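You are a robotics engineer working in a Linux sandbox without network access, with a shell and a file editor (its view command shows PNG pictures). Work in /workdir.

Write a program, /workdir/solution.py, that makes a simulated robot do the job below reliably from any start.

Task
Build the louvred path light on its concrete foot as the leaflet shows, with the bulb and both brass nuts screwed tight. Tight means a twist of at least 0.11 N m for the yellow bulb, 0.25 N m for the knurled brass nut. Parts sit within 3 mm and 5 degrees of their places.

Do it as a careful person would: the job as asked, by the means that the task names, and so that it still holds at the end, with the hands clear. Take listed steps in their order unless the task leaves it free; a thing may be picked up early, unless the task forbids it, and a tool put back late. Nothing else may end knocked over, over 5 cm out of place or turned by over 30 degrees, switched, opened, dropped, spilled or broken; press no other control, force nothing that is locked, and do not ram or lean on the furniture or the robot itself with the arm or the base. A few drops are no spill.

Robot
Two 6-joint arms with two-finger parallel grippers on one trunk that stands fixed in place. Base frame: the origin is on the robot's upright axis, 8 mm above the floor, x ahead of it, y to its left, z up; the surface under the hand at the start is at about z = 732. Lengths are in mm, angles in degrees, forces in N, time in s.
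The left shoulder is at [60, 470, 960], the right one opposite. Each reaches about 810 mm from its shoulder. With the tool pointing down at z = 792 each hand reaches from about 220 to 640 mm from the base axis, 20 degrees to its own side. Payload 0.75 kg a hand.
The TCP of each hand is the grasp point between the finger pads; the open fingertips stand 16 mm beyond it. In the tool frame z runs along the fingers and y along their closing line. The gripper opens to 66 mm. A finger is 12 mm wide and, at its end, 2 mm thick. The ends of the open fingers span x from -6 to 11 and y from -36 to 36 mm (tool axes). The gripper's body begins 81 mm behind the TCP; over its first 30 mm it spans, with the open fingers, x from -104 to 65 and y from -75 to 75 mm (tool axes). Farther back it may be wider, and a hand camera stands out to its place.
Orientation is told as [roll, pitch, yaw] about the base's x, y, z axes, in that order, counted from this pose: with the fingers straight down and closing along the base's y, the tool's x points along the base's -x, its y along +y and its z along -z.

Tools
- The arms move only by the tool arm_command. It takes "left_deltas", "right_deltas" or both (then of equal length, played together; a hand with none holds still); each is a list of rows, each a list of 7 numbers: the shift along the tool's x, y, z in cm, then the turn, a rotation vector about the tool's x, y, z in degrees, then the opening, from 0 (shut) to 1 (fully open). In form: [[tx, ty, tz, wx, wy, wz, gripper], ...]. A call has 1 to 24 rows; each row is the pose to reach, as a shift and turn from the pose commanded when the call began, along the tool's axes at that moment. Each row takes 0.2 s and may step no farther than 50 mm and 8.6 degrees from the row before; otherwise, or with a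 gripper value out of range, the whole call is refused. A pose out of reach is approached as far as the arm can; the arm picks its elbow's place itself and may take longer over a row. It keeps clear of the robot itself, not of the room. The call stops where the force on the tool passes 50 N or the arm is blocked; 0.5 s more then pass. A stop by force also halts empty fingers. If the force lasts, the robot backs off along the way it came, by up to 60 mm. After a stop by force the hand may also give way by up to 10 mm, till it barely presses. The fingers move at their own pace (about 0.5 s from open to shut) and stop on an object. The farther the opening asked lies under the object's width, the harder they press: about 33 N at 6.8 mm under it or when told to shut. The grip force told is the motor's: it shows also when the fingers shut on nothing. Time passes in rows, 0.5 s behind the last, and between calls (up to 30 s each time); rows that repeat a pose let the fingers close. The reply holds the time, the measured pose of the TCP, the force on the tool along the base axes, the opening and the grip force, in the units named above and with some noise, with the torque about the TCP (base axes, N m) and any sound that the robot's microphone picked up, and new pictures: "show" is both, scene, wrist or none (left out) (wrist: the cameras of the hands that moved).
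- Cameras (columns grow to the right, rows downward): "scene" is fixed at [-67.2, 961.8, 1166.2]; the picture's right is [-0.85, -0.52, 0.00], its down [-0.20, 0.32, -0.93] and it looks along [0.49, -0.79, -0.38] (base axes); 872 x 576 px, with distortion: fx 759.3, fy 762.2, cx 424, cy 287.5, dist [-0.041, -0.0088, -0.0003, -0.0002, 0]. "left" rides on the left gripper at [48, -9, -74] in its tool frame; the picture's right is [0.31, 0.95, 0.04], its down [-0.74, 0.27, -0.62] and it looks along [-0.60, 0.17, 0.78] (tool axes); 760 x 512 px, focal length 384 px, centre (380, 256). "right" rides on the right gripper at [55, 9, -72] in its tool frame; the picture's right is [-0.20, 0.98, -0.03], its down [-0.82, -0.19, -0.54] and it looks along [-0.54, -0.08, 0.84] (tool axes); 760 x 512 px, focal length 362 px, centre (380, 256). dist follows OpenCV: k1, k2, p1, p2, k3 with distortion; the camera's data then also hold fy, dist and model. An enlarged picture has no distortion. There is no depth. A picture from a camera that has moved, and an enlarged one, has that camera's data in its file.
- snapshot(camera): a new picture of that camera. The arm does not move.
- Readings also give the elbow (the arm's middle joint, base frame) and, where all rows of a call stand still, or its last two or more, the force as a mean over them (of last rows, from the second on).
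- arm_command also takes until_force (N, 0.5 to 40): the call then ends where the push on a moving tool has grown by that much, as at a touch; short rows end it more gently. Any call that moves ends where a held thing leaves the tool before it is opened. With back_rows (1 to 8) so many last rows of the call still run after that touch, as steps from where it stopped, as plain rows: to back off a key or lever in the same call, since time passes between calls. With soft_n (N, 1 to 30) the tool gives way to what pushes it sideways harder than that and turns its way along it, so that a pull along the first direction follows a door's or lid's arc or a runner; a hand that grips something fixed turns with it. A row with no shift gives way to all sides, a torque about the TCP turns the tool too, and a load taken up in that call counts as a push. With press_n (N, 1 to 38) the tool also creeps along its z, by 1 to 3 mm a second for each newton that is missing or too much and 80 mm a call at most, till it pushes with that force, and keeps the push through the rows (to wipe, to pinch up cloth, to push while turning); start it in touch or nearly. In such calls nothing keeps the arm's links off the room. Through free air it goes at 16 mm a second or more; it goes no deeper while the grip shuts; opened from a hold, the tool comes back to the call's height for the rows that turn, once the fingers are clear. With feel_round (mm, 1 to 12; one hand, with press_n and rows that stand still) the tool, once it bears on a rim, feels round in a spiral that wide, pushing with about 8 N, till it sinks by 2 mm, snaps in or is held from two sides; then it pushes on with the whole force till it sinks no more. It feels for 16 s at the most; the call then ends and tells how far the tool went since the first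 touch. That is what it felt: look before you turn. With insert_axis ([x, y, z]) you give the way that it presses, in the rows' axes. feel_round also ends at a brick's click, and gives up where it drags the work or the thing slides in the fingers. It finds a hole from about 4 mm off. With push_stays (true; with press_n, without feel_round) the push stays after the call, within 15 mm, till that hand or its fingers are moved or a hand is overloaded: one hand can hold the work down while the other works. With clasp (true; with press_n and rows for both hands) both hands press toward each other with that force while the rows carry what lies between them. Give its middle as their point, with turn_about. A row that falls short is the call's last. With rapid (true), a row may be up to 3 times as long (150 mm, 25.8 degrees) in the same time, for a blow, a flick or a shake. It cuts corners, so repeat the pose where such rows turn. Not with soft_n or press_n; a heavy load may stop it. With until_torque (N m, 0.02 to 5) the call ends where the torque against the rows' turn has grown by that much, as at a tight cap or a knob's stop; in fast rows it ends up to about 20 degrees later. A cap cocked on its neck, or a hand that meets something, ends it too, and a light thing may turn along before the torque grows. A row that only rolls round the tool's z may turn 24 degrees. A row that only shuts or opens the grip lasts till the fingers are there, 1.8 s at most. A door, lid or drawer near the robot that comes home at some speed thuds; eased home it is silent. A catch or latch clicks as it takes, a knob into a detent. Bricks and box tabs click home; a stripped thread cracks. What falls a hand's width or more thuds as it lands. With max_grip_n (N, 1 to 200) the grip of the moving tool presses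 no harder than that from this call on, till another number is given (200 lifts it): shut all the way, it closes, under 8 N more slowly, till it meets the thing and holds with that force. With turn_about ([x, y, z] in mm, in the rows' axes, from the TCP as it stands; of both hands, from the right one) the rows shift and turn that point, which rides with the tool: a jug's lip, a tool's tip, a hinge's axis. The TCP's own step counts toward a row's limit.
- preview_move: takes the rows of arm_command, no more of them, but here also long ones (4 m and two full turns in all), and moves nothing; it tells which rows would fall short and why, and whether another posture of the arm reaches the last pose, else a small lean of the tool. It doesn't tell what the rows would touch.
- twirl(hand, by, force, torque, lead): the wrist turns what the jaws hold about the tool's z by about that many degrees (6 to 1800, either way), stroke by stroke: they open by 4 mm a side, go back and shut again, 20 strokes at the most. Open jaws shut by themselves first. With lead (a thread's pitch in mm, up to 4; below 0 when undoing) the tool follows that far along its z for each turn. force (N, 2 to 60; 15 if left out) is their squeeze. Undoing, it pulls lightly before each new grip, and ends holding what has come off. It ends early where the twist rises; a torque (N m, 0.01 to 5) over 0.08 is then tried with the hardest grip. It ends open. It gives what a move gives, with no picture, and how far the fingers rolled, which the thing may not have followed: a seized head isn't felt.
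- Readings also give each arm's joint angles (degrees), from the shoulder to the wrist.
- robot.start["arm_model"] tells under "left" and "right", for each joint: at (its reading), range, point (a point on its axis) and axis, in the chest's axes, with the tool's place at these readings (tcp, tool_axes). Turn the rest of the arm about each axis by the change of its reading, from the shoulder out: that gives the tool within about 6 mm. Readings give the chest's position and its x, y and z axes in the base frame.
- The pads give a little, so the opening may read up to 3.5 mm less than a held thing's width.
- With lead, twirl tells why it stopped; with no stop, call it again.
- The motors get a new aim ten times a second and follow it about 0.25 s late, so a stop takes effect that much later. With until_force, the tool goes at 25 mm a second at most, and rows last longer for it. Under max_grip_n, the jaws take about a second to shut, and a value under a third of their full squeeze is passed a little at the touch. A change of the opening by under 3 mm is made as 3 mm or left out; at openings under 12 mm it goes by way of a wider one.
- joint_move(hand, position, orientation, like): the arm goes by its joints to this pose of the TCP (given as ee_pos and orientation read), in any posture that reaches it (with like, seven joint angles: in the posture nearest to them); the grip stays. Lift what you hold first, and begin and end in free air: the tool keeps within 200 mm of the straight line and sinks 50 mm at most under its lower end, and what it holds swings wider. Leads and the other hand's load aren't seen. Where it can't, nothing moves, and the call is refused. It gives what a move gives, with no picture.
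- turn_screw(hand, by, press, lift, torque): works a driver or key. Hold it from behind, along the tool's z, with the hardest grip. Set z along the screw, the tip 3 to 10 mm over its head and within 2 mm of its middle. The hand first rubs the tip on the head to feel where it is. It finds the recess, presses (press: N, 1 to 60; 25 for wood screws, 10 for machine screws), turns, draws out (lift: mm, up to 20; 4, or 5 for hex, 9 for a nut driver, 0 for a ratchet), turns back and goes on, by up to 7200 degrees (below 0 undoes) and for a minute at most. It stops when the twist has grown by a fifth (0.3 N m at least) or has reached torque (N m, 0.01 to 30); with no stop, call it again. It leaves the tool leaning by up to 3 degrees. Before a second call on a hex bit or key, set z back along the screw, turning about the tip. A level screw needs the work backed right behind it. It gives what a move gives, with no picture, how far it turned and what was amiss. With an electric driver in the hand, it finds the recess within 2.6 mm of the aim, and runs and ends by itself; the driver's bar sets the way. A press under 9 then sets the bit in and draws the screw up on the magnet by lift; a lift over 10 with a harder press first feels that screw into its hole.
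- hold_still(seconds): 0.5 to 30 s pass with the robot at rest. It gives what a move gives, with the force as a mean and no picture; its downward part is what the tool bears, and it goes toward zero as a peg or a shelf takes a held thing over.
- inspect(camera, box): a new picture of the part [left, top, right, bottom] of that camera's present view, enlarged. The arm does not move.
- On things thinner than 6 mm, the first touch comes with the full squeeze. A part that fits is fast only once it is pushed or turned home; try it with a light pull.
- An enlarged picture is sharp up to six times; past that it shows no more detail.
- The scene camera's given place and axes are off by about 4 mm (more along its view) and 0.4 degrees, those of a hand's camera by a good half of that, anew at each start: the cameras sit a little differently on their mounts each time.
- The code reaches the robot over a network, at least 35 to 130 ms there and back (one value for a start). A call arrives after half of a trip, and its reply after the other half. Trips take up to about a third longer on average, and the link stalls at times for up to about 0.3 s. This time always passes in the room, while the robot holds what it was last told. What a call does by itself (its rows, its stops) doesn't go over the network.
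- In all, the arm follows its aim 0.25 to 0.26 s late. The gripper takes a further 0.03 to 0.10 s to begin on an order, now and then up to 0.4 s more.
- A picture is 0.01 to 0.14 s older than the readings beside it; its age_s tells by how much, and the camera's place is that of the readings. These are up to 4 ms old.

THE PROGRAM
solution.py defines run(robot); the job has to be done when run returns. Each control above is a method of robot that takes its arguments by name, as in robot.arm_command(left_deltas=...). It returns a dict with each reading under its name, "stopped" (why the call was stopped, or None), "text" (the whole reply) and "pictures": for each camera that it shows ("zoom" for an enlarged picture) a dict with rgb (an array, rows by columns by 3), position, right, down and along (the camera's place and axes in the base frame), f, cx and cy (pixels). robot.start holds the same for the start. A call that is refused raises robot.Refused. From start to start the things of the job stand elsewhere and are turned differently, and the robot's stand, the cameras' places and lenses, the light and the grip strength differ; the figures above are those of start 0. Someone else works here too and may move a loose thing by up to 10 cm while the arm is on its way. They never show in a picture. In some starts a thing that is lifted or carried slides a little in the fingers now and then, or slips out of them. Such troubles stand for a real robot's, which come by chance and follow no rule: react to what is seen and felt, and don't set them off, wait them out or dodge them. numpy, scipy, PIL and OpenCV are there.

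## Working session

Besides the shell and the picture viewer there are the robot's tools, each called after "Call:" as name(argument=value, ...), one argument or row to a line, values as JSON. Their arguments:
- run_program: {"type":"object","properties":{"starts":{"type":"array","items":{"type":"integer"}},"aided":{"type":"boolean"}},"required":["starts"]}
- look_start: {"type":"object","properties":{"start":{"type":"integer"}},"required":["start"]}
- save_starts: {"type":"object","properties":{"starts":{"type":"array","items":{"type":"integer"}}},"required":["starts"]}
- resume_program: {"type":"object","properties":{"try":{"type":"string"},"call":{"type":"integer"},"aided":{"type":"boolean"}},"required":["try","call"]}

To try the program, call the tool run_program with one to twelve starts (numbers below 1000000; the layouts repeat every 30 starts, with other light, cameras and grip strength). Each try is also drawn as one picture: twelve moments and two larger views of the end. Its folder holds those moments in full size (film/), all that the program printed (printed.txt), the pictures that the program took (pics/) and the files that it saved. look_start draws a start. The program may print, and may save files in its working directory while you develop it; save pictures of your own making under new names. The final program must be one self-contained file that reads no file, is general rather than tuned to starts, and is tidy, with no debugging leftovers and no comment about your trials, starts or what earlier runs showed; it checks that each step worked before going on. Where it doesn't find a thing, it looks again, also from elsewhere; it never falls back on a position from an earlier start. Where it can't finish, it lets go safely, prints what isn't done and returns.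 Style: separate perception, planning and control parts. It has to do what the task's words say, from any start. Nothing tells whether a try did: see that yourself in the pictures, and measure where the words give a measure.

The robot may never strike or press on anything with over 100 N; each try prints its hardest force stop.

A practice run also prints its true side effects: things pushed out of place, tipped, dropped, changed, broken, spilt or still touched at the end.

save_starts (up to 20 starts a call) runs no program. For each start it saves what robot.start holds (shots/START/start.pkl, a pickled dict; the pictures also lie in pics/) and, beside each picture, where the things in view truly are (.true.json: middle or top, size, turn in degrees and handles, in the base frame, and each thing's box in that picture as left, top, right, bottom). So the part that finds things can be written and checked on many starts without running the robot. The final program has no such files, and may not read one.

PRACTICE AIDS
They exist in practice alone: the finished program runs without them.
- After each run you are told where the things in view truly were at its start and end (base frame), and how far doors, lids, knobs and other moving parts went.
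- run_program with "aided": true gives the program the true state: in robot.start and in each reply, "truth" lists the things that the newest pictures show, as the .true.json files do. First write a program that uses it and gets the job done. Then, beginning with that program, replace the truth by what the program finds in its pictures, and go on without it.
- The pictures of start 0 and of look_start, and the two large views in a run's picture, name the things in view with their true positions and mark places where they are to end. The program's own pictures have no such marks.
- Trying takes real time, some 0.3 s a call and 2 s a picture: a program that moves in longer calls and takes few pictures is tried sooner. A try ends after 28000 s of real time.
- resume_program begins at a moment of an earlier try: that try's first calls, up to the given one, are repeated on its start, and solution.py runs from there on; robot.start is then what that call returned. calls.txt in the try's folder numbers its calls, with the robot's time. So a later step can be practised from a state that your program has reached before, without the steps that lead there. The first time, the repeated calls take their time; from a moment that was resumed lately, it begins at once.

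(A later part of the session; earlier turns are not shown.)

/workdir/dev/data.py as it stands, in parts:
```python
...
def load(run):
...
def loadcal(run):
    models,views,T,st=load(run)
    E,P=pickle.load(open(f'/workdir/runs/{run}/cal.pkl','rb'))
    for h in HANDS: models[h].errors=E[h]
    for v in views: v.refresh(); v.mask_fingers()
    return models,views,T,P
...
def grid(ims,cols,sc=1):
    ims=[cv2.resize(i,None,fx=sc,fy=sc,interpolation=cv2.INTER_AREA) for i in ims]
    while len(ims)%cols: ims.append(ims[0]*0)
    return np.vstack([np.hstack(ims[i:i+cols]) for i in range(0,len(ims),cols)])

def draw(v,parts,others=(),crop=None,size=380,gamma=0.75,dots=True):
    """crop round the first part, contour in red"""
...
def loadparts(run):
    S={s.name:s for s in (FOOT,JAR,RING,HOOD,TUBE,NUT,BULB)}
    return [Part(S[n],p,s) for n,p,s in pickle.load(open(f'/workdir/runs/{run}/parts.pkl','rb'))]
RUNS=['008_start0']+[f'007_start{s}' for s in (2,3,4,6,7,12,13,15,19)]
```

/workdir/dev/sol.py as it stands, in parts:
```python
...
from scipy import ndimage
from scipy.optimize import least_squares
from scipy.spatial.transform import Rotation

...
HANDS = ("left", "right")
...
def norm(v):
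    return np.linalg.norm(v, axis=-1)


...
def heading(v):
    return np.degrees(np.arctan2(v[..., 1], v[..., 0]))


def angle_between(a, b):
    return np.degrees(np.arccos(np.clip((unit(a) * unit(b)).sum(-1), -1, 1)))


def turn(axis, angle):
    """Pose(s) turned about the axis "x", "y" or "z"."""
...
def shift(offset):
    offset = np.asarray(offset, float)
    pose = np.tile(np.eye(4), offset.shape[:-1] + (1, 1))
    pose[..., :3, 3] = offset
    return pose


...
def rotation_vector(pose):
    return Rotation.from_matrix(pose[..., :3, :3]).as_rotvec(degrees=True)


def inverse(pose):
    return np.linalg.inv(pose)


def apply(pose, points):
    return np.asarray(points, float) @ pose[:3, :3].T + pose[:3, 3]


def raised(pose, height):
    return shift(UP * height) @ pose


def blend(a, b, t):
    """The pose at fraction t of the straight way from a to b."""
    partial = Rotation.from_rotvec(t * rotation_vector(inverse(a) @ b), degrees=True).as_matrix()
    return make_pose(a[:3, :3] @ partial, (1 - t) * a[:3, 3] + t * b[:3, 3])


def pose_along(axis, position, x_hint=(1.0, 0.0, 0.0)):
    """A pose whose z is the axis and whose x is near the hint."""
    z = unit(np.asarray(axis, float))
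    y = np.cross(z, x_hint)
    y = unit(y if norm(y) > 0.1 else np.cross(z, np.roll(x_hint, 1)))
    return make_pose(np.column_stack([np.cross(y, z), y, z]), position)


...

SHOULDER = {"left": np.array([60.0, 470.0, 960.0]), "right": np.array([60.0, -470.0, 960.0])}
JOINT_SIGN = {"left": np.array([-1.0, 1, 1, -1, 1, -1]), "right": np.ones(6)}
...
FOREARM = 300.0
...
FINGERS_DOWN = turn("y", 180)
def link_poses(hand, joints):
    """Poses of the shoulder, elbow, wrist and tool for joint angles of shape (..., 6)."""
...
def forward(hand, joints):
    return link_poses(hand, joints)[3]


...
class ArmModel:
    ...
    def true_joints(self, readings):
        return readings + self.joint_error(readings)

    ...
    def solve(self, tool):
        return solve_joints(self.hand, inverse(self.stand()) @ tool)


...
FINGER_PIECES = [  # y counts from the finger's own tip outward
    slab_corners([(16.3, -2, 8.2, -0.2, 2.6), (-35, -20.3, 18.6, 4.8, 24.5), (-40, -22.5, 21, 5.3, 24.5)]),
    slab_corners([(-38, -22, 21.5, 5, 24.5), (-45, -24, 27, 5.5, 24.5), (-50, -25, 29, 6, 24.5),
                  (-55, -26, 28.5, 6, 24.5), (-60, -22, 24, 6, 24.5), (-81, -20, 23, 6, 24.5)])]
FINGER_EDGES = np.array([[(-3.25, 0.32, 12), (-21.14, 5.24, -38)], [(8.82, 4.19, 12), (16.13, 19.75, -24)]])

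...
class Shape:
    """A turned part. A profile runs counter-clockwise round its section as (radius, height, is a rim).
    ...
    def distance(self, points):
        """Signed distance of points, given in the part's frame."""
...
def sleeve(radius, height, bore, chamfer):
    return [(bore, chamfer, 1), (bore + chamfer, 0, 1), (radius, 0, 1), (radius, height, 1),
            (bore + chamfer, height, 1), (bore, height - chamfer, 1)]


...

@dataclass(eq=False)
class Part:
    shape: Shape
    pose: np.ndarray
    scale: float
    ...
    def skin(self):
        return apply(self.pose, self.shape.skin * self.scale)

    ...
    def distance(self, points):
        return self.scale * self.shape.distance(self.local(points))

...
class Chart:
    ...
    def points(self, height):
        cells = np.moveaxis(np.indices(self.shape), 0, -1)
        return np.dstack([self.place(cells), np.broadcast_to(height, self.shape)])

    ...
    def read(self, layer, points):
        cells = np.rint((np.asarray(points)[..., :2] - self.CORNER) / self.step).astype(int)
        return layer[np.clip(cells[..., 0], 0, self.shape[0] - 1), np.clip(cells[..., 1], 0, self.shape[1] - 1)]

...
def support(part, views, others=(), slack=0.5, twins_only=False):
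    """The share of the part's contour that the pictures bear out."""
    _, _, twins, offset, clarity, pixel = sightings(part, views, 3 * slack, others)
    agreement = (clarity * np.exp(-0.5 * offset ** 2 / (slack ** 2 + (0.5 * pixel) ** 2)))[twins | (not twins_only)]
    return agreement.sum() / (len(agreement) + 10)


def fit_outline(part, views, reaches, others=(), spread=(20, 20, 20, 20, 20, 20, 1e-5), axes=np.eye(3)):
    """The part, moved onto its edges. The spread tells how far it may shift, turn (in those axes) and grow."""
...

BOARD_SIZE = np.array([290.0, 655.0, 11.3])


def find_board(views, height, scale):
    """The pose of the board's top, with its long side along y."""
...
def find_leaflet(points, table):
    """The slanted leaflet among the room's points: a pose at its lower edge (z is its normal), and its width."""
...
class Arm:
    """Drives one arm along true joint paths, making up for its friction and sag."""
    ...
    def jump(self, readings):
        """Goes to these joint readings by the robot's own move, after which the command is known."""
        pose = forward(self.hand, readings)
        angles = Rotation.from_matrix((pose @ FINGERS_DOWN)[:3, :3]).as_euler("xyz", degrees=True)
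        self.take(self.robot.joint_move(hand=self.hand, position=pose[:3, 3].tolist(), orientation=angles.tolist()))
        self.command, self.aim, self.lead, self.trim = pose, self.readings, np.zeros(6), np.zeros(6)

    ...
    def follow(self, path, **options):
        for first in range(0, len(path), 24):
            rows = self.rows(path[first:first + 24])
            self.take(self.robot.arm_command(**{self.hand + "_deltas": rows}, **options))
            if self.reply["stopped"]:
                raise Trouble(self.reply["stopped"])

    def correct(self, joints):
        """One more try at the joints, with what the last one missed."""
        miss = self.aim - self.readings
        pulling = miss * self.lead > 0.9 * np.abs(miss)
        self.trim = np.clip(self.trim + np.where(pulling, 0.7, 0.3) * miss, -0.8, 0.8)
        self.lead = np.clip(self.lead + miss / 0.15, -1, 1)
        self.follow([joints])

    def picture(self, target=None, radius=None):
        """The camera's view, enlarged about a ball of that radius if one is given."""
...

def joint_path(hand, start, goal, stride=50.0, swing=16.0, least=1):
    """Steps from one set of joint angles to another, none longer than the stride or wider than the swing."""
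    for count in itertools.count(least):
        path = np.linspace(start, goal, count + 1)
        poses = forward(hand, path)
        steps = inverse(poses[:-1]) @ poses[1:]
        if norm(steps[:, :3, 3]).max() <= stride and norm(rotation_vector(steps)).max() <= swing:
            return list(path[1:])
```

View /workdir/dev/m.png

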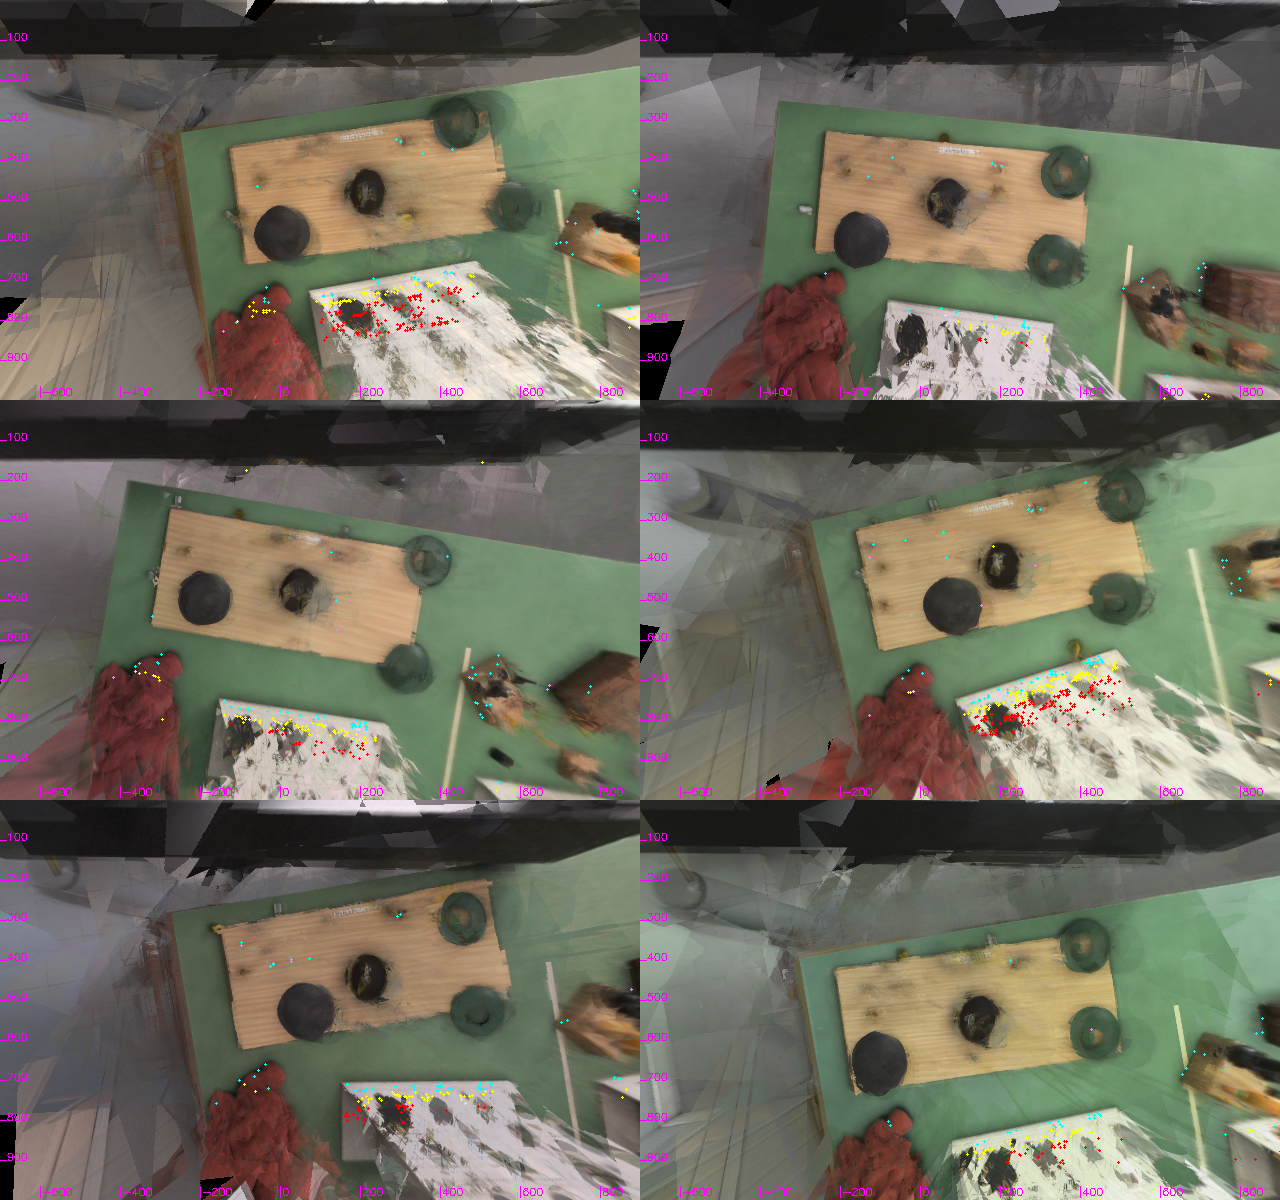

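```bash
cd /workdir && python3 - <<'E'
s=open('src/a_shapes.py').read()
s=s.replace('''FINGER_EDGES = ''','''BODY_BOXES = np.array([[(-34, -79, -150), (34, 79, -78)], [(34, -36, -115), (74, 36, -60)],
                       [(-110, -28, -152), (-30, 28, -94)], [(-40, -45, -225), (40, 45, -150)]], float)
FOREARM_RADIUS = 45.0
FINGER_EDGES = ''')
s=s.replace('''

@dataclass(eq=False)
class Part:''','''PEG = Shape("peg", [(0, 0, 0), (2.7, 0, 0), (2.7, 12, 1), (0, 12, 0)])
HOLDER = Shape("holder", sleeve(15.5, 11.0, 7.0, 0.2))

BOARD_SIZE = np.array([290.0, 655.0, 11.3])
BOARD_FIXTURES = [(PEG, x, y) for x in (-93, -37) for y in (-269, -209, -162, -115)] + [(HOLDER, -98, 107)]


@dataclass(eq=False)
class Part:''')
open('src/a_shapes.py','w').write(s)
s=open('src/a_geometry.py').read()
s=s.replace("from scipy.optimize import least_squares\n","from scipy.spatial import ConvexHull\n")
s=s.replace('''SHOULDER = {''','''def lattice(*axes):
    return np.stack(np.meshgrid(*axes, indexing="ij"), -1).reshape(-1, len(axes)).astype(float)


SHOULDER = {''')
open('src/a_geometry.py','w').write(s)
s=open('src/d_finding.py').read()
s=s.replace('''BOARD_SIZE = np.array([290.0, 655.0, 11.3])


''','')
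s+='''

class Bench:
    """What stays put: the table, the board with its pegs, the leaflet and the robot's own stand."""

    def __init__(self, views, height, room, scale):
        self.scale, self.top, self.table = scale, height, height - scale * BOARD_SIZE[2]
        self.board = find_board(views, height, scale)
        self.half = scale * BOARD_SIZE[:2] / 2
        self.fixtures = [Part(shape, self.board @ shift([scale * x, scale * y, 0]), scale)
                         for shape, x, y in BOARD_FIXTURES]
        self.leaflet, width = find_leaflet(room, self.table)
        sheet = apply(self.leaflet, lattice(np.arange(0, 320, 8), np.arange(-width / 2, width / 2, 8), [0]))
        rim = np.vstack([lattice(np.linspace(-1, 1, 100), [-1, 1], [0]), lattice([-1, 1], np.linspace(-1, 1, 220), [0])])
        stand = lattice([120, 150, 180], np.arange(-600, 600, 15), [835])
        clutter = room[(room[:, 2] > height + 25) & (self.inset(room) < -60) & (room[:, 0] > 300)]
        self.points = np.vstack([sheet, apply(self.board, rim * np.r_[self.half, 0]), stand, clutter]
                                + [fixture.skin for fixture in self.fixtures])

    def inset(self, points):
        """How far the points lie inside the board's edge."""
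        return (self.half - np.abs((points[..., :2] - self.board[:2, 3]) @ self.board[:2, :2])).min(-1)

    def ground(self, points):
        return np.where(self.inset(points) > -1, self.top, self.table)
'''
open('src/d_finding.py','w').write(s)
E
cat > src/e_paths.py <<'E'
# =====================================================================================
# Planning: free paths and viewpoints
# =====================================================================================

JOINT_RANGE = np.array([[-110, -40, 30, -100, 12, -168], [110, 66, 158, 100, 121, 168]], float)
FINGER_FACES = [np.unique(ConvexHull(piece).equations.round(6), axis=0) for piece in FINGER_PIECES]
BODY_CORNERS = np.vstack([lattice(*box.T) for box in BODY_BOXES])
TRAVEL_GAP = 18.0


def strain(joints):
    """How awkward a posture is: about 0 in mid-range, 1 at a limit, infinite beyond it."""
    spare = np.nan_to_num(np.minimum(joints - JOINT_RANGE[0], JOINT_RANGE[1] - joints), nan=-1.0)
    return np.where((spare > 0).all(-1), np.exp(-np.abs(spare) / 14).sum(-1), np.inf)


def gripper_distance(points, opening):
    """Distance (rather less than more) of points in the tool frame from the gripper."""
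    folded = np.column_stack([points[:, 0], np.abs(points[:, 1]) - opening / 2, points[:, 2], np.ones(len(points))])
    folded = folded[(np.abs(folded[:, :3] - [0, 12, -32]) < [70, 55, 90]).all(1)]
    gaps = [(faces @ folded.T).max(0) for faces in FINGER_FACES]
    gaps += [np.maximum(low - points, points - high).T.max(0) for low, high in BODY_BOXES]
    return np.concatenate(gaps).min(initial=40.0)


def joint_path(hand, start, goal, stride=50.0, swing=16.0, least=1):
    """Steps from one set of joint angles to another, none longer than the stride or wider than the swing."""
    for count in itertools.count(least):
        path = np.linspace(start, goal, count + 1)
        poses = forward(hand, path)
        steps = inverse(poses[:-1]) @ poses[1:]
        if norm(steps[:, :3, 3]).max() <= stride and norm(rotation_vector(steps)).max() <= swing:
            return list(path[1:])


def straight_path(model, start, goal, stride, swing=6.0):
    """Joint angles along the straight way between two poses of the tool."""
    step = inverse(start) @ goal
    count = int(max(norm(step[:3, 3]) / stride, norm(rotation_vector(step)) / swing)) + 1
    return list(model.solve(np.array([blend(start, goal, (i + 1) / count) for i in range(count)])))


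class Space:
    """The room that one arm has among the things, with its opening and its load (posed in the tool frame)."""

    def __init__(self, model, bench, things, opening, load=None):
        self.model, self.bench, self.opening, self.load = model, bench, opening, load
        self.points = np.vstack([bench.points] + [thing.skin for thing in things])
        finger = np.vstack(FINGER_PIECES) + [0, opening / 2, 0]
        self.outline = np.vstack([finger, finger * [1, -1, 1], BODY_CORNERS] + ([load.skin[::3]] if load else []))

    def gap(self, tool):
        """The least distance of the gripper and its load from anything."""
        near = apply(inverse(tool), self.points[norm(self.points - apply(tool, [0, 0, -60])) < 210])
        outline = apply(tool, self.outline)
        gaps = [gripper_distance(near, self.opening), (outline[:, 2] - self.bench.ground(outline)).min()]
        if self.load:
            gaps.append(self.load.distance(near[norm(near - self.load.centre) < self.load.size + 40]).min(initial=40.0))
        return min(gaps)

    def arm_gap(self, joints):
        _, elbow, wrist, tool = self.model.stand() @ np.array(link_poses(self.model.hand, joints))
        offsets = self.points[self.points[:, 2] > min(wrist[2, 3], elbow[2, 3]) - 90] - elbow[:3, 3]
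        aside = offsets - np.clip(offsets @ elbow[:3, 0], 0, FOREARM)[:, None] * elbow[:3, 0]
        return min(self.gap(tool), (norm(aside) - FOREARM_RADIUS).min(initial=40.0))

    def lifted(self, joints, height):
        """The posture with the tool that much higher: straight up where the arm reaches, else by the shoulder."""
        higher = self.model.solve(raised(self.model.tool(joints), height))
        if np.isfinite(strain(higher)):
            return higher
        reach = norm((forward(self.model.hand, joints)[:3, 3] - SHOULDER[self.model.hand])[:2])
        return joints - [0, np.degrees(height / reach), 0, 0, 0, 0]

    def is_free(self, start, goal, gap):
        return all(self.arm_gap(joints) > gap for joints in joint_path(self.model.hand, start, goal, 14, 8))

    def route(self, start, goal):
        """Corners of a low, free way between two postures (up, across, down), or None."""
        ends = (start, goal)
        heights = [self.model.tool(joints)[2, 3] for joints in ends]
        gaps = [min(self.arm_gap(joints) - 1, TRAVEL_GAP / 2) for joints in ends]
        if self.is_free(start, goal, TRAVEL_GAP if np.abs(goal - start).max() > 12 else min(gaps)):
            return [goal]
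        for level in min(heights) + np.arange(20, 330, 20):
            tops = [self.lifted(joints, max(level - height, 0)) for joints, height in zip(ends, heights)]
            if self.is_free(*tops, TRAVEL_GAP) and all(map(self.is_free, ends, tops, gaps)):
                return [*tops, goal]
        return None

    def viewpoints(self, target, distance, directions):
        """Postures from which the camera sees the target ahead of the fingers, best first, for each direction."""
        mount = self.model.mount()
        sight = pose_along(mount[:3, :3] @ [0.0, -0.36, 1.0], mount[:3, 3]) @ shift([0, 0, distance])
        for direction in directions:
            tools = pose_along(-direction, target) @ turn("z", np.arange(0, 360, 15)) @ inverse(sight)
            postures = self.model.solve(tools)
            costs = strain(postures) + 0.5 * (1 + tools[:, 2, 2]) + np.abs(postures[:, 5]) / 600
            order = [i for i in np.argsort(costs) if np.isfinite(costs[i]) and tools[i, 2, 2] < -0.4]
            yield next((postures[i] for i in order if self.arm_gap(postures[i]) > TRAVEL_GAP), None)
E
python3 - <<'E'
s=open('/workdir/src/g_control.py').read()
s=s[:s.index('\n\ndef joint_path')]
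open('/workdir/src/g_control.py','w').write(s)
E
cat > dev/exp.py <<'E'
import sys; sys.path.insert(0,'/workdir/dev')
import sol, pickle, time
from sol import *
from data import loadparts, draw, grid
np.set_printoptions(precision=2,suppress=True,linewidth=170)
def lean(h,p,tilt,roll=0,side=0):
    return shift(p)@turn('z',heading(np.array(p)-SHOULDER[h])+side)@turn('y',-tilt)@turn('z',roll)@FINGERS_DOWN
def setup(robot,run,jump=True):
    A={h:Arm(robot,h) for h in HANDS}
    E,P=pickle.load(open(f'/workdir/runs/{run}/cal.pkl','rb'))
    bench,br=pickle.load(open(f'/workdir/runs/{run}/bench.pkl','rb'))
    for h in A:
        A[h].model.errors=E[h]; A[h].model.bracket=br[h]
        if jump: A[h].jump(A[h].readings)
    return A,bench,loadparts(run)
def at(a): return a.model.true_joints(a.aim)
def go(a,q,sp=None):
    p=[at(a)]
    for g in (sp.route(p[0],q) if sp else [q]): p+=joint_path(a.hand,p[-1],g,40,14)+[g]
    a.follow(p[1:],rapid=True)
def line(a,P,stride=8,**k):
    a.follow(straight_path(a.model,a.model.tool(at(a)),P,stride),**k)
def grip(a,w,**k):
    a.opening=w; a.follow([at(a)]*3,**k)
def say(*x): print(*x,file=open('log.txt','a'))
def state(a,tag=''):
    d=a.tool[:3,3]-a.model.tool(at(a))[:3,3]; h=a.hand; r=a.reply
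    say(tag,'miss',d,rotation_vector(a.tool@inverse(a.model.tool(at(a)))),'w',a.width,r[h+'_finger_force'],'F',r[h+'_contact_force'],'T',r[h+'_wrist_torque'],{k:v for k,v in r.items() if 'sound' in k or k=='stopped' and v})
def keep(name,ims,cols=4): cv2.imwrite(name,grid(ims,cols)[...,::-1])
E
dev/build.sh && cat > dev/mkbench.py <<'E'
from data import *
for run in RUNS:
    models,views,T,(z,P)=loadcal(run); parts=loadparts(run); sc=np.mean([p.scale for p in parts if p.shape.has_twins])
    b=Bench(views,z,P,sc); pickle.dump((b,{h:models[h].bracket for h in HANDS}),open(f'/workdir/runs/{run}/bench.pkl','wb'))
    if run==RUNS[0]:
        for i,p in enumerate(parts): print(i,p.shape.name,p.pose[:3,3],p.axis,p.scale)
        sp=Space(models['left'],b,parts,66); t=time.time()
        for i in range(100): g=sp.arm_gap(np.array([30,30,70,0,80,0.]))
        print(len(sp.points),g,(time.time()-t)*10,'ms',b.top)
E
cd dev; python3 mkbench.py
```

```text
0 hood [576.77   0.13 743.49] [0. 0. 1.] 0.9985193105374666
1 ring [307.9  430.82 743.77] [-0.  0.  1.] 0.9976325190941034
2 ring [510.27 566.5  740.65] [0.   0.13 0.99] 0.9981007889205934
3 foot [476.25 209.45 743.84] [ 0. -0.  1.] 0.9988826337615252
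4 jar [581.67 343.34 743.7 ] [ 0. -0.  1.] 0.9999999612198237
5 bulb [530.29 286.85 760.75] [ 0.08  1.   -0.  ] 1.0000000730213119
6 nut [ 528.43 -101.6   743.45] [-0.01  0.01  1.  ] 1.0000000105816307
7 nut [443.64 -56.13 743.64] [0.   0.01 1.  ] 1.000000005387787
8 tube [ 533.83 -132.07  732.68] [-0. -0.  1.] 0.999999983675407
9 tube [576.27 219.53 743.87] [-0.01 -0.01  1.  ] 0.999999985674934
10 tube [351.34 101.43 743.65] [0. 0. 1.] 0.9999999784248521
11 tube [370.14  53.58 743.65] [-0.  0.  1.] 0.9999999808489832
12 tube [623.42 250.23 732.55] [0. 0. 1.] 0.9999999929860093
13 tube [565.12 -97.18 743.74] [0. 0. 1.] 0.9999999967507243
16894 40.0 0.6860017776489258 ms 743.5992970593966
```

```bash
cd /workdir && cat >> dev/exp.py <<'E'
def grasp_pose(part,h,az,beta,depth=12,off=0,roll=0,x=3):
    return part.pose@turn('z',az)@shift(np.array([0,off,h])*part.scale)@turn('x',roll)@turn('y',beta)@FINGERS_DOWN@shift([-x,0,-depth])
def best_grasp(a,sp,part,h,betas,azs=np.arange(0,360,10),**k):
    C=[]
    for b in betas:
        for az in azs:
            P=grasp_pose(part,h,az,b,**k); q=a.model.solve(P); s=strain(q)
            if np.isfinite(s): g=sp.arm_gap(q); C.append((s+abs(q[5])/300+max(0,3-g),g,az,b,P))
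    c=min(C,key=lambda c:c[0]); say('grasp',part.shape.name,c[:4],a.model.solve(c[4])); return c[4]
def refit(a,part,ims,reaches=(3,2,1,.6,.6),views=(),others=()):
    v=a.picture(part.centre,part.size*1.3); p=fit_outline(part,[v,*views],reaches,others); ims.append(draw(v,[p]))
    say('  fit',part.shape.name,p.centre-part.centre,'turn %.1f sup %.2f'%(angle_between(p.axis,part.axis),support(p,[v],others))); return p,v
def servo(a,P,n=4):
    q=a.model.solve(P)
    for i in range(n):
        a.correct(q); state(a,'   corr')
        if norm(a.tool[:3,3]-P[:3,3])<.4: break
E
cat > solution.py <<'E'
import sys; sys.path.insert(0,'/workdir/dev')
from exp import *
def run(robot):
    A,bench,parts=setup(robot,'008_start0'); L=A['left']; R=A['right']; ims=[]
    go(R,np.array([0,-10,100,0,80,0.]))
    a=L
    for i,h,beta,w,k in ((10,19,0,15,{}),(10,19,45,15,{}),(4,70,15,53.2,{}),(1,10,0,30,dict(off=45,roll=-12)),(1,10,0,30,dict(off=45,roll=0))):
        p=parts[i]; a.opening=min(66,w+(14 if i!=1 else 22)); sp=Space(a.model,bench,parts,a.opening)
        G=best_grasp(a,sp,p,h,(beta,-beta),**k)
        go(a,a.model.solve(G@shift([0,0,-45])),sp); state(a,'pre')
        q,v=refit(a,p,ims); G=shift(q.centre-p.centre)@G; p=q
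        line(a,G@shift([0,0,-18])); state(a,'near'); servo(a,G@shift([0,0,-18]))
        line(a,G,5); state(a,'at'); servo(a,G,2)
        grip(a,0); state(a,'shut'); q,v=refit(a,p,ims); rel=inverse(v.tool)@q.pose
        line(a,raised(G,30)); state(a,'up'); q,v=refit(a,p.at(a.tool@rel),ims,(5,4,3,2,1,.6)); rel=inverse(v.tool)@q.pose
        say('  in hand',apply(rel,[0,0,h]),rel[:3,2])
        line(a,raised(G,30)@turn('y',-20 if beta<40 else 20*np.sign(-G[2,0])),8); state(a,'tilt'); q,v=refit(a,p.at(a.tool@rel),ims,(5,4,3,2,1,.6))
        line(a,raised(G,30)); line(a,G,5); state(a,'down'); grip(a,min(66,w+14)); line(a,G@shift([0,0,-45])); parts[i],v=refit(a,p,ims)
        keep('m.png',ims,5)
E
```

```text
(no output)
```

Call:
run_program(
  starts=[0],
  aided=true,
)

```text
start 0: the program ran to its end; ended at 126 s after 107 calls; force stops 0; side effects: none; picture: runs/010_start0/film.png
truly, at the start (base frame, mm): concrete lamp foot middle [466.0, 209.0, 812.0], turned -68.0 degrees; tinted lamp jar middle [572.0, 343.0, 787.0], turned 89.0 degrees; white spacer tube middle [524.0, -131.0, 747.0], turned -49.0 degrees; white spacer tube middle [566.0, 219.0, 758.0], turned -27.0 degrees; green louvre ring middle [298.0, 431.0, 752.0], turned -2.0 degrees; white spacer tube middle [341.0, 102.0, 758.0], turned -134.0 degrees; white spacer tube middle [360.0, 54.0, 758.0], turned 115.0 degrees; green louvre ring middle [500.0, 567.0, 749.0], turned -6.0 degrees; white spacer tube middle [613.0, 250.0, 747.0], turned 73.0 degrees; white spacer tube middle [555.0, -96.0, 758.0], turned 148.0 degrees; black lamp hood middle [566.0, 0.0, 766.0], turned -92.0 degrees; yellow bulb middle [522.0, 313.0, 761.0], turned -98.0 degrees; knurled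 brass nut middle [518.0, -101.0, 751.0], turned -166.0 degrees; knurled brass nut middle [433.0, -56.0, 751.0], turned 138.0 degrees; path light board middle [455.0, 213.0, 744.0], turned -82.0 degrees
truly, at the end (base frame, mm): concrete lamp foot middle [466.0, 209.0, 812.0], turned -68.0 degrees; tinted lamp jar middle [572.0, 343.0, 787.0], turned 89.0 degrees; white spacer tube middle [524.0, -131.0, 747.0], turned -49.0 degrees; white spacer tube middle [566.0, 219.0, 758.0], turned -27.0 degrees; green louvre ring middle [298.0, 431.0, 752.0], turned -2.0 degrees; white spacer tube middle [340.0, 101.0, 758.0], turned -134.0 degrees; white spacer tube middle [360.0, 54.0, 758.0], turned 115.0 degrees; green louvre ring middle [500.0, 567.0, 749.0], turned -6.0 degrees; white spacer tube middle [613.0, 250.0, 747.0], turned 73.0 degrees; white spacer tube middle [555.0, -96.0, 758.0], turned 148.0 degrees; black lamp hood middle [566.0, 0.0, 766.0], turned -92.0 degrees; yellow bulb middle [503.0, 315.0, 761.0], turned 176.0 degrees; knurled brass nut middle [518.0, -101.0, 751.0], turned -166.0 degrees; knurled brass nut middle [433.0, -56.0, 751.0], turned 138.0 degrees; path light board middle [455.0, 213.0, 744.0], turned -82.0 degrees; black lamp holder middle [528.0, 745.0, 761.0], turned -114.0 degrees
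```

```bash
cd /workdir/runs/010_start0 && cut -c1-150 log.txt | sed 's/{}//' | awk '{gsub(/ +/," ")}1' | grep -v "corr" ; grep corr log.txt | cut -c1-40 | awk '{gsub(/ +/," ")}1' | tr '\n' ' '
```

```text
grasp tube (np.float64(0.23515853638892448), np.float64(6.370105769994433), np.int64(310), 0) [51.69 38.84 88.53 0.29 52.65 1.51]
pre miss [ 1.54 2.05 -0.23] [0.07 0.05 0.14] w 29.0 0.1 F [-5.4, 9.4, 1.2] T [0.21, 0.17, 0.0] 
 fit tube [ 0.25 0.12 -0.04] turn 0.3 sup 0.77
near miss [3.05 0.13 1.69] [-0.18 -0.2 -0.11] w 29.0 0.1 F [1.7, -1.5, 2.8] T [0.24, 0.17, -0.02] 
at miss [-1.86 -0.29 2.6 ] [0.06 0.05 0.32] w 29.0 0.0 F [0.7, -1.7, 3.6] T [0.19, 0.19, 0.05] 
shut miss [-0.24 0.14 -0.25] [-0.08 -0.06 0.21] w 13.6 32.5 F [-3.9, 4.7, 4.0] T [-0.11, -0.07, -0.06] 
 fit tube [-0.21 -0.03 -0.04] turn 0.0 sup 0.73
up miss [-0.25 0.93 -4.76] [0.17 0.04 0.09] w 13.6 33.2 F [-1.7, 2.1, -5.6] T [-0.23, -0.15, -0.02] 
 fit tube [-0.35 0.25 -0.18] turn 0.1 sup 0.74
 in hand [ 2.9 0.04 11.89] [-0. -0.01 -1. ]
tilt miss [-1.3 -0.26 -2.09] [0.52 0.56 0.17] w 13.6 33.0 F [6.3, -8.3, -4.3] T [0.17, 0.18, 0.01] 
 fit tube [-0.08 -0.06 0.27] turn 0.2 sup 0.70
down miss [-1.32 -0.03 -0.2 ] [-0.16 0.07 0.09] w 13.6 32.9 F [-0.8, 0.5, 5.7] T [0.25, 0.12, 0.0] 
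 fit tube [-1.44 -0.36 -0.47] turn 0.0 sup 0.78
grasp tube (np.float64(0.5231862069157633), np.float64(6.493714812919868), np.int64(200), 45) [ 70.83 43.55 95.59 -56.42 58.11 -50.31]
pre miss [-0.34 -1.7 41.03] [ 0.09 -0.1 -0.08] w 28.8 0.0 F [0.5, -1.4, 3.8] T [0.18, -0.03, 0.19] 
 fit tube [-0.39 0.45 0.29] turn 0.2 sup 0.77
near miss [-17.84 -8.66 59.7 ] [ 0.09 -0.1 -0.08] w 28.8 0.0 F [-0.2, -0.9, 3.2] T [0.18, -0.01, 0.2] 
at miss [-29.92 -13.01 72.4 ] [ 0.1 -0.1 -0.08] w 28.8 0.1 F [0.6, -1.0, 4.5] T [0.24, 0.0, 0.21] 
shut miss [-29.83 -12.97 71.61] [ 0.01 -0.11 0.1 ] w 0.0 25.9 F [-0.3, -1.2, 2.6] T [0.15, -0.05, 0.1] 
 fit tube [ 0.35 -0.22 -0.07] turn 0.0 sup 0.70
up miss [-29.86 -12.93 65.99] [ 0.86 0.07 -0. ] w 0.0 25.8 F [-0.7, 2.0, -5.3] T [-0.24, 0.02, -0.19] 
 fit tube [-0.4 -4.68 -0.2 ] turn 8.4 sup 0.09
 in hand [-26.2 3.16 84.48] [ 0.64 0.12 -0.76]
tilt miss [-29.21 -15.62 67.66] [ 0.63 -0.43 0.43] w 0.0 25.8 F [-0.1, -0.4, -5.2] T [0.29, -0.01, 0.08] 
 fit tube [ 1.75 -2.42 -2.62] turn 2.7 sup 0.19
down miss [-29.37 -18.76 73.94] [-0.9 -0.23 -0.2 ] w 0.0 25.8 F [0.4, -1.8, 3.4] T [0.2, -0.04, 0.21] 
 fit tube [-0.44 -0.53 -0.08] turn 0.0 sup 0.76
grasp jar (np.float64(0.24950837348359592), np.float64(5.675535355363531), np.int64(350), -15) [14.13 36.06 83.66 -1.46 45.51 5.03]
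pre miss [-29.98 -10.7 68.74] [0.08 0.31 0.63] w 66.0 0.0 F [2.4, -1.3, 4.0] T [0.02, 0.27, 0.03] 
 fit jar [0.93 0.2 0.04] turn 0.6 sup 0.62
near miss [-29.25 -12.24 71.71] [-0.01 0.15 0.53] w 66.0 0.0 F [1.3, 0.1, 4.1] T [0.0, 0.27, 0.02] 
at miss [-23.44 -18.24 78.35] [-0.96 -1.25 -0.53] w 66.0 0.2 F [-3.7, 1.3, 2.7] T [0.12, 0.23, 0.05] 
shut miss [-23.23 -17.97 78.37] [-0.93 -1.29 -0.56] w 0.0 25.5 F [-4.9, 0.6, 2.7] T [-0.02, 0.11, 0.05] 
 fit jar [-1.33 -0.41 0.92] turn 1.1 sup 0.69
up miss [-21.35 -16.48 74.09] [-0.21 -0.63 -0.53] w 0.0 25.2 F [-0.5, 0.1, -5.6] T [-0.05, -0.26, -0.02] 
 fit jar [ 2.01 -1.26 -10.1 ] turn 3.9 sup 0.32
 in hand [ 7.65 23.43 102.36] [-0.3 0.06 -0.95]
tilt miss [-24.12 -18.09 77.31] [-0.39 -0.4 -0.29] w 0.0 25.6 F [11.9, -3.6, -1.5] T [0.07, 0.27, 0.08] 
 fit jar [2.79 1.51 4.78] turn 9.6 sup 0.32
down miss [-26.42 -17.78 76.3 ] [-0.96 -0.89 -0.39] w 0.0 26.1 F [1.0, -1.1, 4.3] T [0.13, 0.27, 0.01] 
 fit jar [-0.18 -0.22 -0.26] turn 0.3 sup 0.63
grasp ring (np.float64(1.4737827397849892), np.float64(4.450428186833184), np.int64(160), 0) [ 29.88 13.48 143.95 -27.13 26.79 -147.72]
pre miss [-27.55 -19.92 75.33] [-0.9 -0. -0.61] w 51.6 0.0 F [0.6, -0.1, 4.9] T [0.17, 0.22, 0.07] 
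 fit ring [0.03 0.11 0.1 ] turn 0.3 sup 0.79
near miss [-27.88 -21.55 75.65] [-0.82 0.06 -0.81] w 51.6 0.0 F [-0.3, -1.3, 5.5] T [0.17, 0.21, 0.1] 
at miss [-31.66 -18.66 72.22] [-0.46 -0.22 0.17] w 51.6 0.0 F [0.4, -2.0, 5.6] T [0.15, 0.19, 0.09] 
shut miss [-26.74 -20.28 70.72] [-0.49 -0.61 0.36] w 0.0 25.2 F [-3.8, 3.8, 1.6] T [-0.06, 0.0, 0.0] 
 fit ring [-0.3 -0.3 -0.16] turn 0.1 sup 0.81
up miss [-23.52 -19.76 74.32] [-0.49 -1.14 0.55] w 0.0 24.7 F [0.2, 0.8, -7.3] T [-0.16, -0.18, -0.09] 
 fit ring [ 3.04 -8.36 11.74] turn 9.6 sup 0.24
 in hand [ 26.11 -52.97 84.15] [ 0.13 -0.09 -0.99]
tilt miss [-25.98 -18.37 71.56] [-0.32 -1.3 0.51] w 0.0 24.5 F [-6.8, 4.2, -0.9] T [-0.1, -0.24, -0.05] 
 fit ring [2.02 1.29 1.8 ] turn 3.8 sup 0.24
down miss [-27.61 -20.45 73.55] [-0.73 -0.37 -0.03] w 0.0 24.9 F [1.1, -0.4, 5.4] T [0.17, 0.18, 0.06] 
 fit ring [-0.33 -0.37 -0.03] turn 0.1 sup 0.81
grasp ring (np.float64(0.6976805596293894), np.float64(5.532565462552725), np.int64(320), 0) [ 1.69 16.34 136.08 0.45 27.87 -40.98]
pre miss [-26.83 -17.07 71.08] [-0.23 -0.15 0.21] w 52.2 0.0 F [-7.9, -0.1, 0.6] T [0.05, 0.26, -0.02] 
 fit ring [0.39 0.25 0.14] turn 0.3 sup 0.81
near miss [-26.94 -16.37 73.31] [-0.06 -0.65 0.9 ] w 52.2 0.0 F [1.8, 0.9, 4.5] T [-0.02, 0.26, 0.02] 
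at miss [-27.38 -15.58 73.2 ] [-0.11 -0.75 -1.11] w 52.2 0.1 F [1.2, -0.3, 4.7] T [0.04, 0.25, -0.03] 
shut miss [-26. -15.77 70.99] [-0.12 -0.77 -1.12] w 0.0 23.0 F [-6.4, 1.2, -0.5] T [0.03, -0.2, -0.03] 
 fit ring [-0.02 -0.11 -0.19] turn 0.1 sup 0.71
up miss [-23.25 -16.15 74.47] [-0.23 -1.25 -1.15] w 0.0 23.7 F [-0.6, -0.5, -7.3] T [-0.11, -0.27, 0.05] 
 fit ring [ 2.98 -0.07 -14.55] turn 9.1 sup 0.15
 in hand [ -7.09 -13.88 97.99] [ 0.09 0.12 -0.99]
tilt miss [-23.62 -15.94 75.9 ] [ 0.21 -1.54 -1.13] w 0.0 23.8 F [9.3, 1.7, -1.1] T [-0.08, 0.21, -0.16] 
 fit ring [ 0.24 0.41 -1.68] turn 1.4 sup 0.13
down miss [-26.4 -17.85 72.05] [-0.04 -0.63 -1.52] w 0.0 23.3 F [1.7, -0.9, 4.5] T [0.02, 0.3, 0.0] 
 fit ring [ 0.19 -0.06 -0.33] turn 0.0 sup 0.78
 corr miss [ 1.04 -0.3 -0.33] [-0.05   corr miss [ 0.12 0.62 -1.17] [ 0.1   corr miss [-1.25 0.48 -1.69] [ 0.08   corr miss [-2.12 -0.21 -1.98] [0.19 0  corr miss [-0.23 0.13 0.03] [-0.09   corr miss [-17.84 -8.66 59.7 ] [ 0.  corr miss [-17.84 -8.66 59.7 ] [ 0.  corr miss [-17.84 -8.66 59.7 ] [ 0.  corr miss [-17.84 -8.66 59.7 ] [ 0.  corr miss [-29.92 -13.01 72.31] [ 0.  corr miss [-29.92 -13.01 72.31] [ 0.  corr miss [-25.36 -13.82 74.47] [-0.  corr miss [-24.73 -14.7 74.7 ] [-0.  corr miss [-24.52 -17.37 74.91] [-0.  corr miss [-24.52 -17.37 74.91] [-0.  corr miss [-23.44 -18.24 78.25] [-0.  corr miss [-23.25 -17.95 78.35] [-0.  corr miss [-32.57 -15.59 71.71] [-0.  corr miss [-32.47 -15.72 71.51] [-0.  corr miss [-31.49 -16.08 69.77] [-0.  corr miss [-31.07 -16.48 69.73] [-0.  corr miss [-28.78 -19.16 70.51] [-0.  corr miss [-27.67 -19.44 70.55] [-0.  corr miss [-26.93 -16.42 71.27] [-0.  corr miss [-26.72 -16.43 70.75] [-0.  corr miss [-26.41 -16.34 70.86] [-0.  corr miss [-26.41 -16.25 70.86] [-0.  corr miss [-27.37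 -15.57 70.8 ] [-0.  corr miss [-26.67 -15.68 70.84] [-0. 
```

View /workdir/runs/010_start0/m.png

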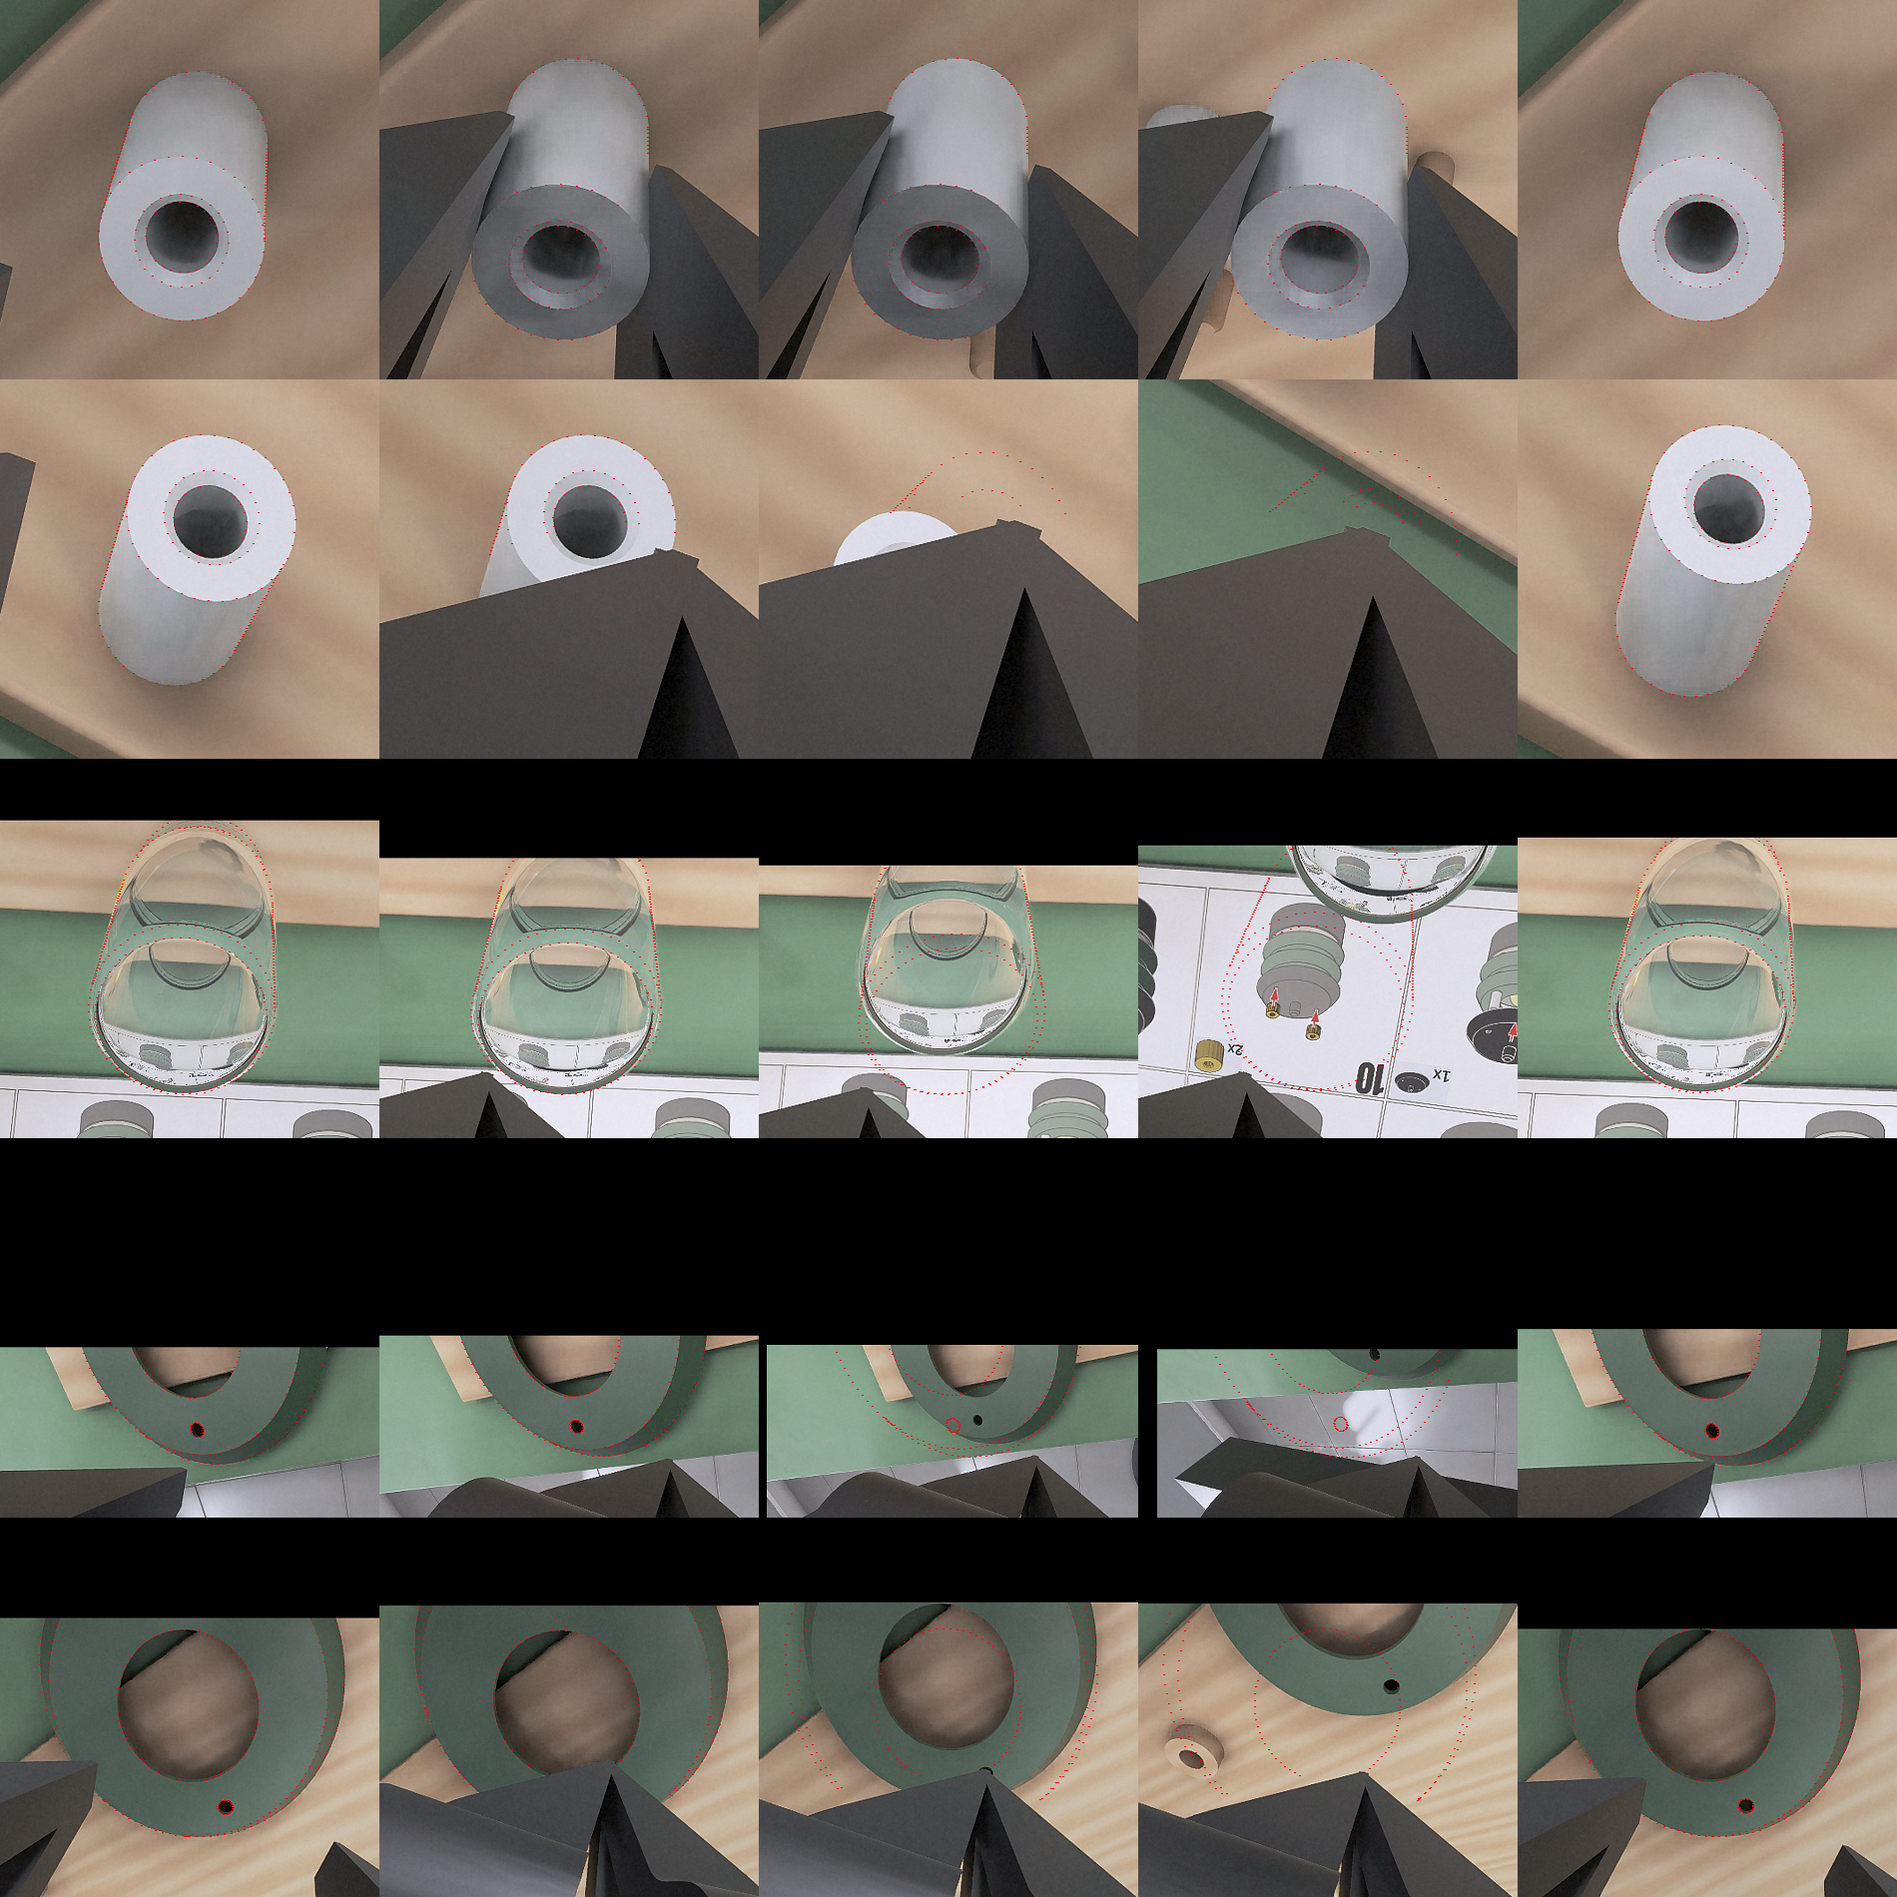

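```bash
cd /workdir/runs/010_start0 && ls . ; sed -n 1,34p calls.txt | cut -c1-260
```

```text
calls.txt
film
film.png
log.txt
m.png
pics
printed.txt
solution.py
1 0.8 s joint_move
2 1.7 s joint_move
3 5.3 s arm_command
4 7.7 s arm_command
5 7.8 s inspect
6 9.3 s arm_command
7 10.2 s arm_command
8 11.0 s arm_command
9 11.9 s arm_command
10 12.7 s arm_command
11 14.1 s arm_command
12 15.0 s arm_command
13 16.4 s arm_command
14 16.6 s inspect
15 18.1 s arm_command
16 18.2 s inspect
17 19.6 s arm_command
18 19.8 s inspect
19 21.3 s arm_command
20 23.1 s arm_command
21 25.0 s arm_command
22 26.8 s arm_command
23 26.9 s inspect
24 30.8 s arm_command
25 30.9 s inspect
26 31.8 s arm_command
27 32.6 s arm_command
28 33.5 s arm_command
29 34.3 s arm_command
30 35.2 s arm_command
31 36.0 s arm_command
32 36.8 s arm_command
33 37.7 s arm_command
34 39.1 s arm_command
```

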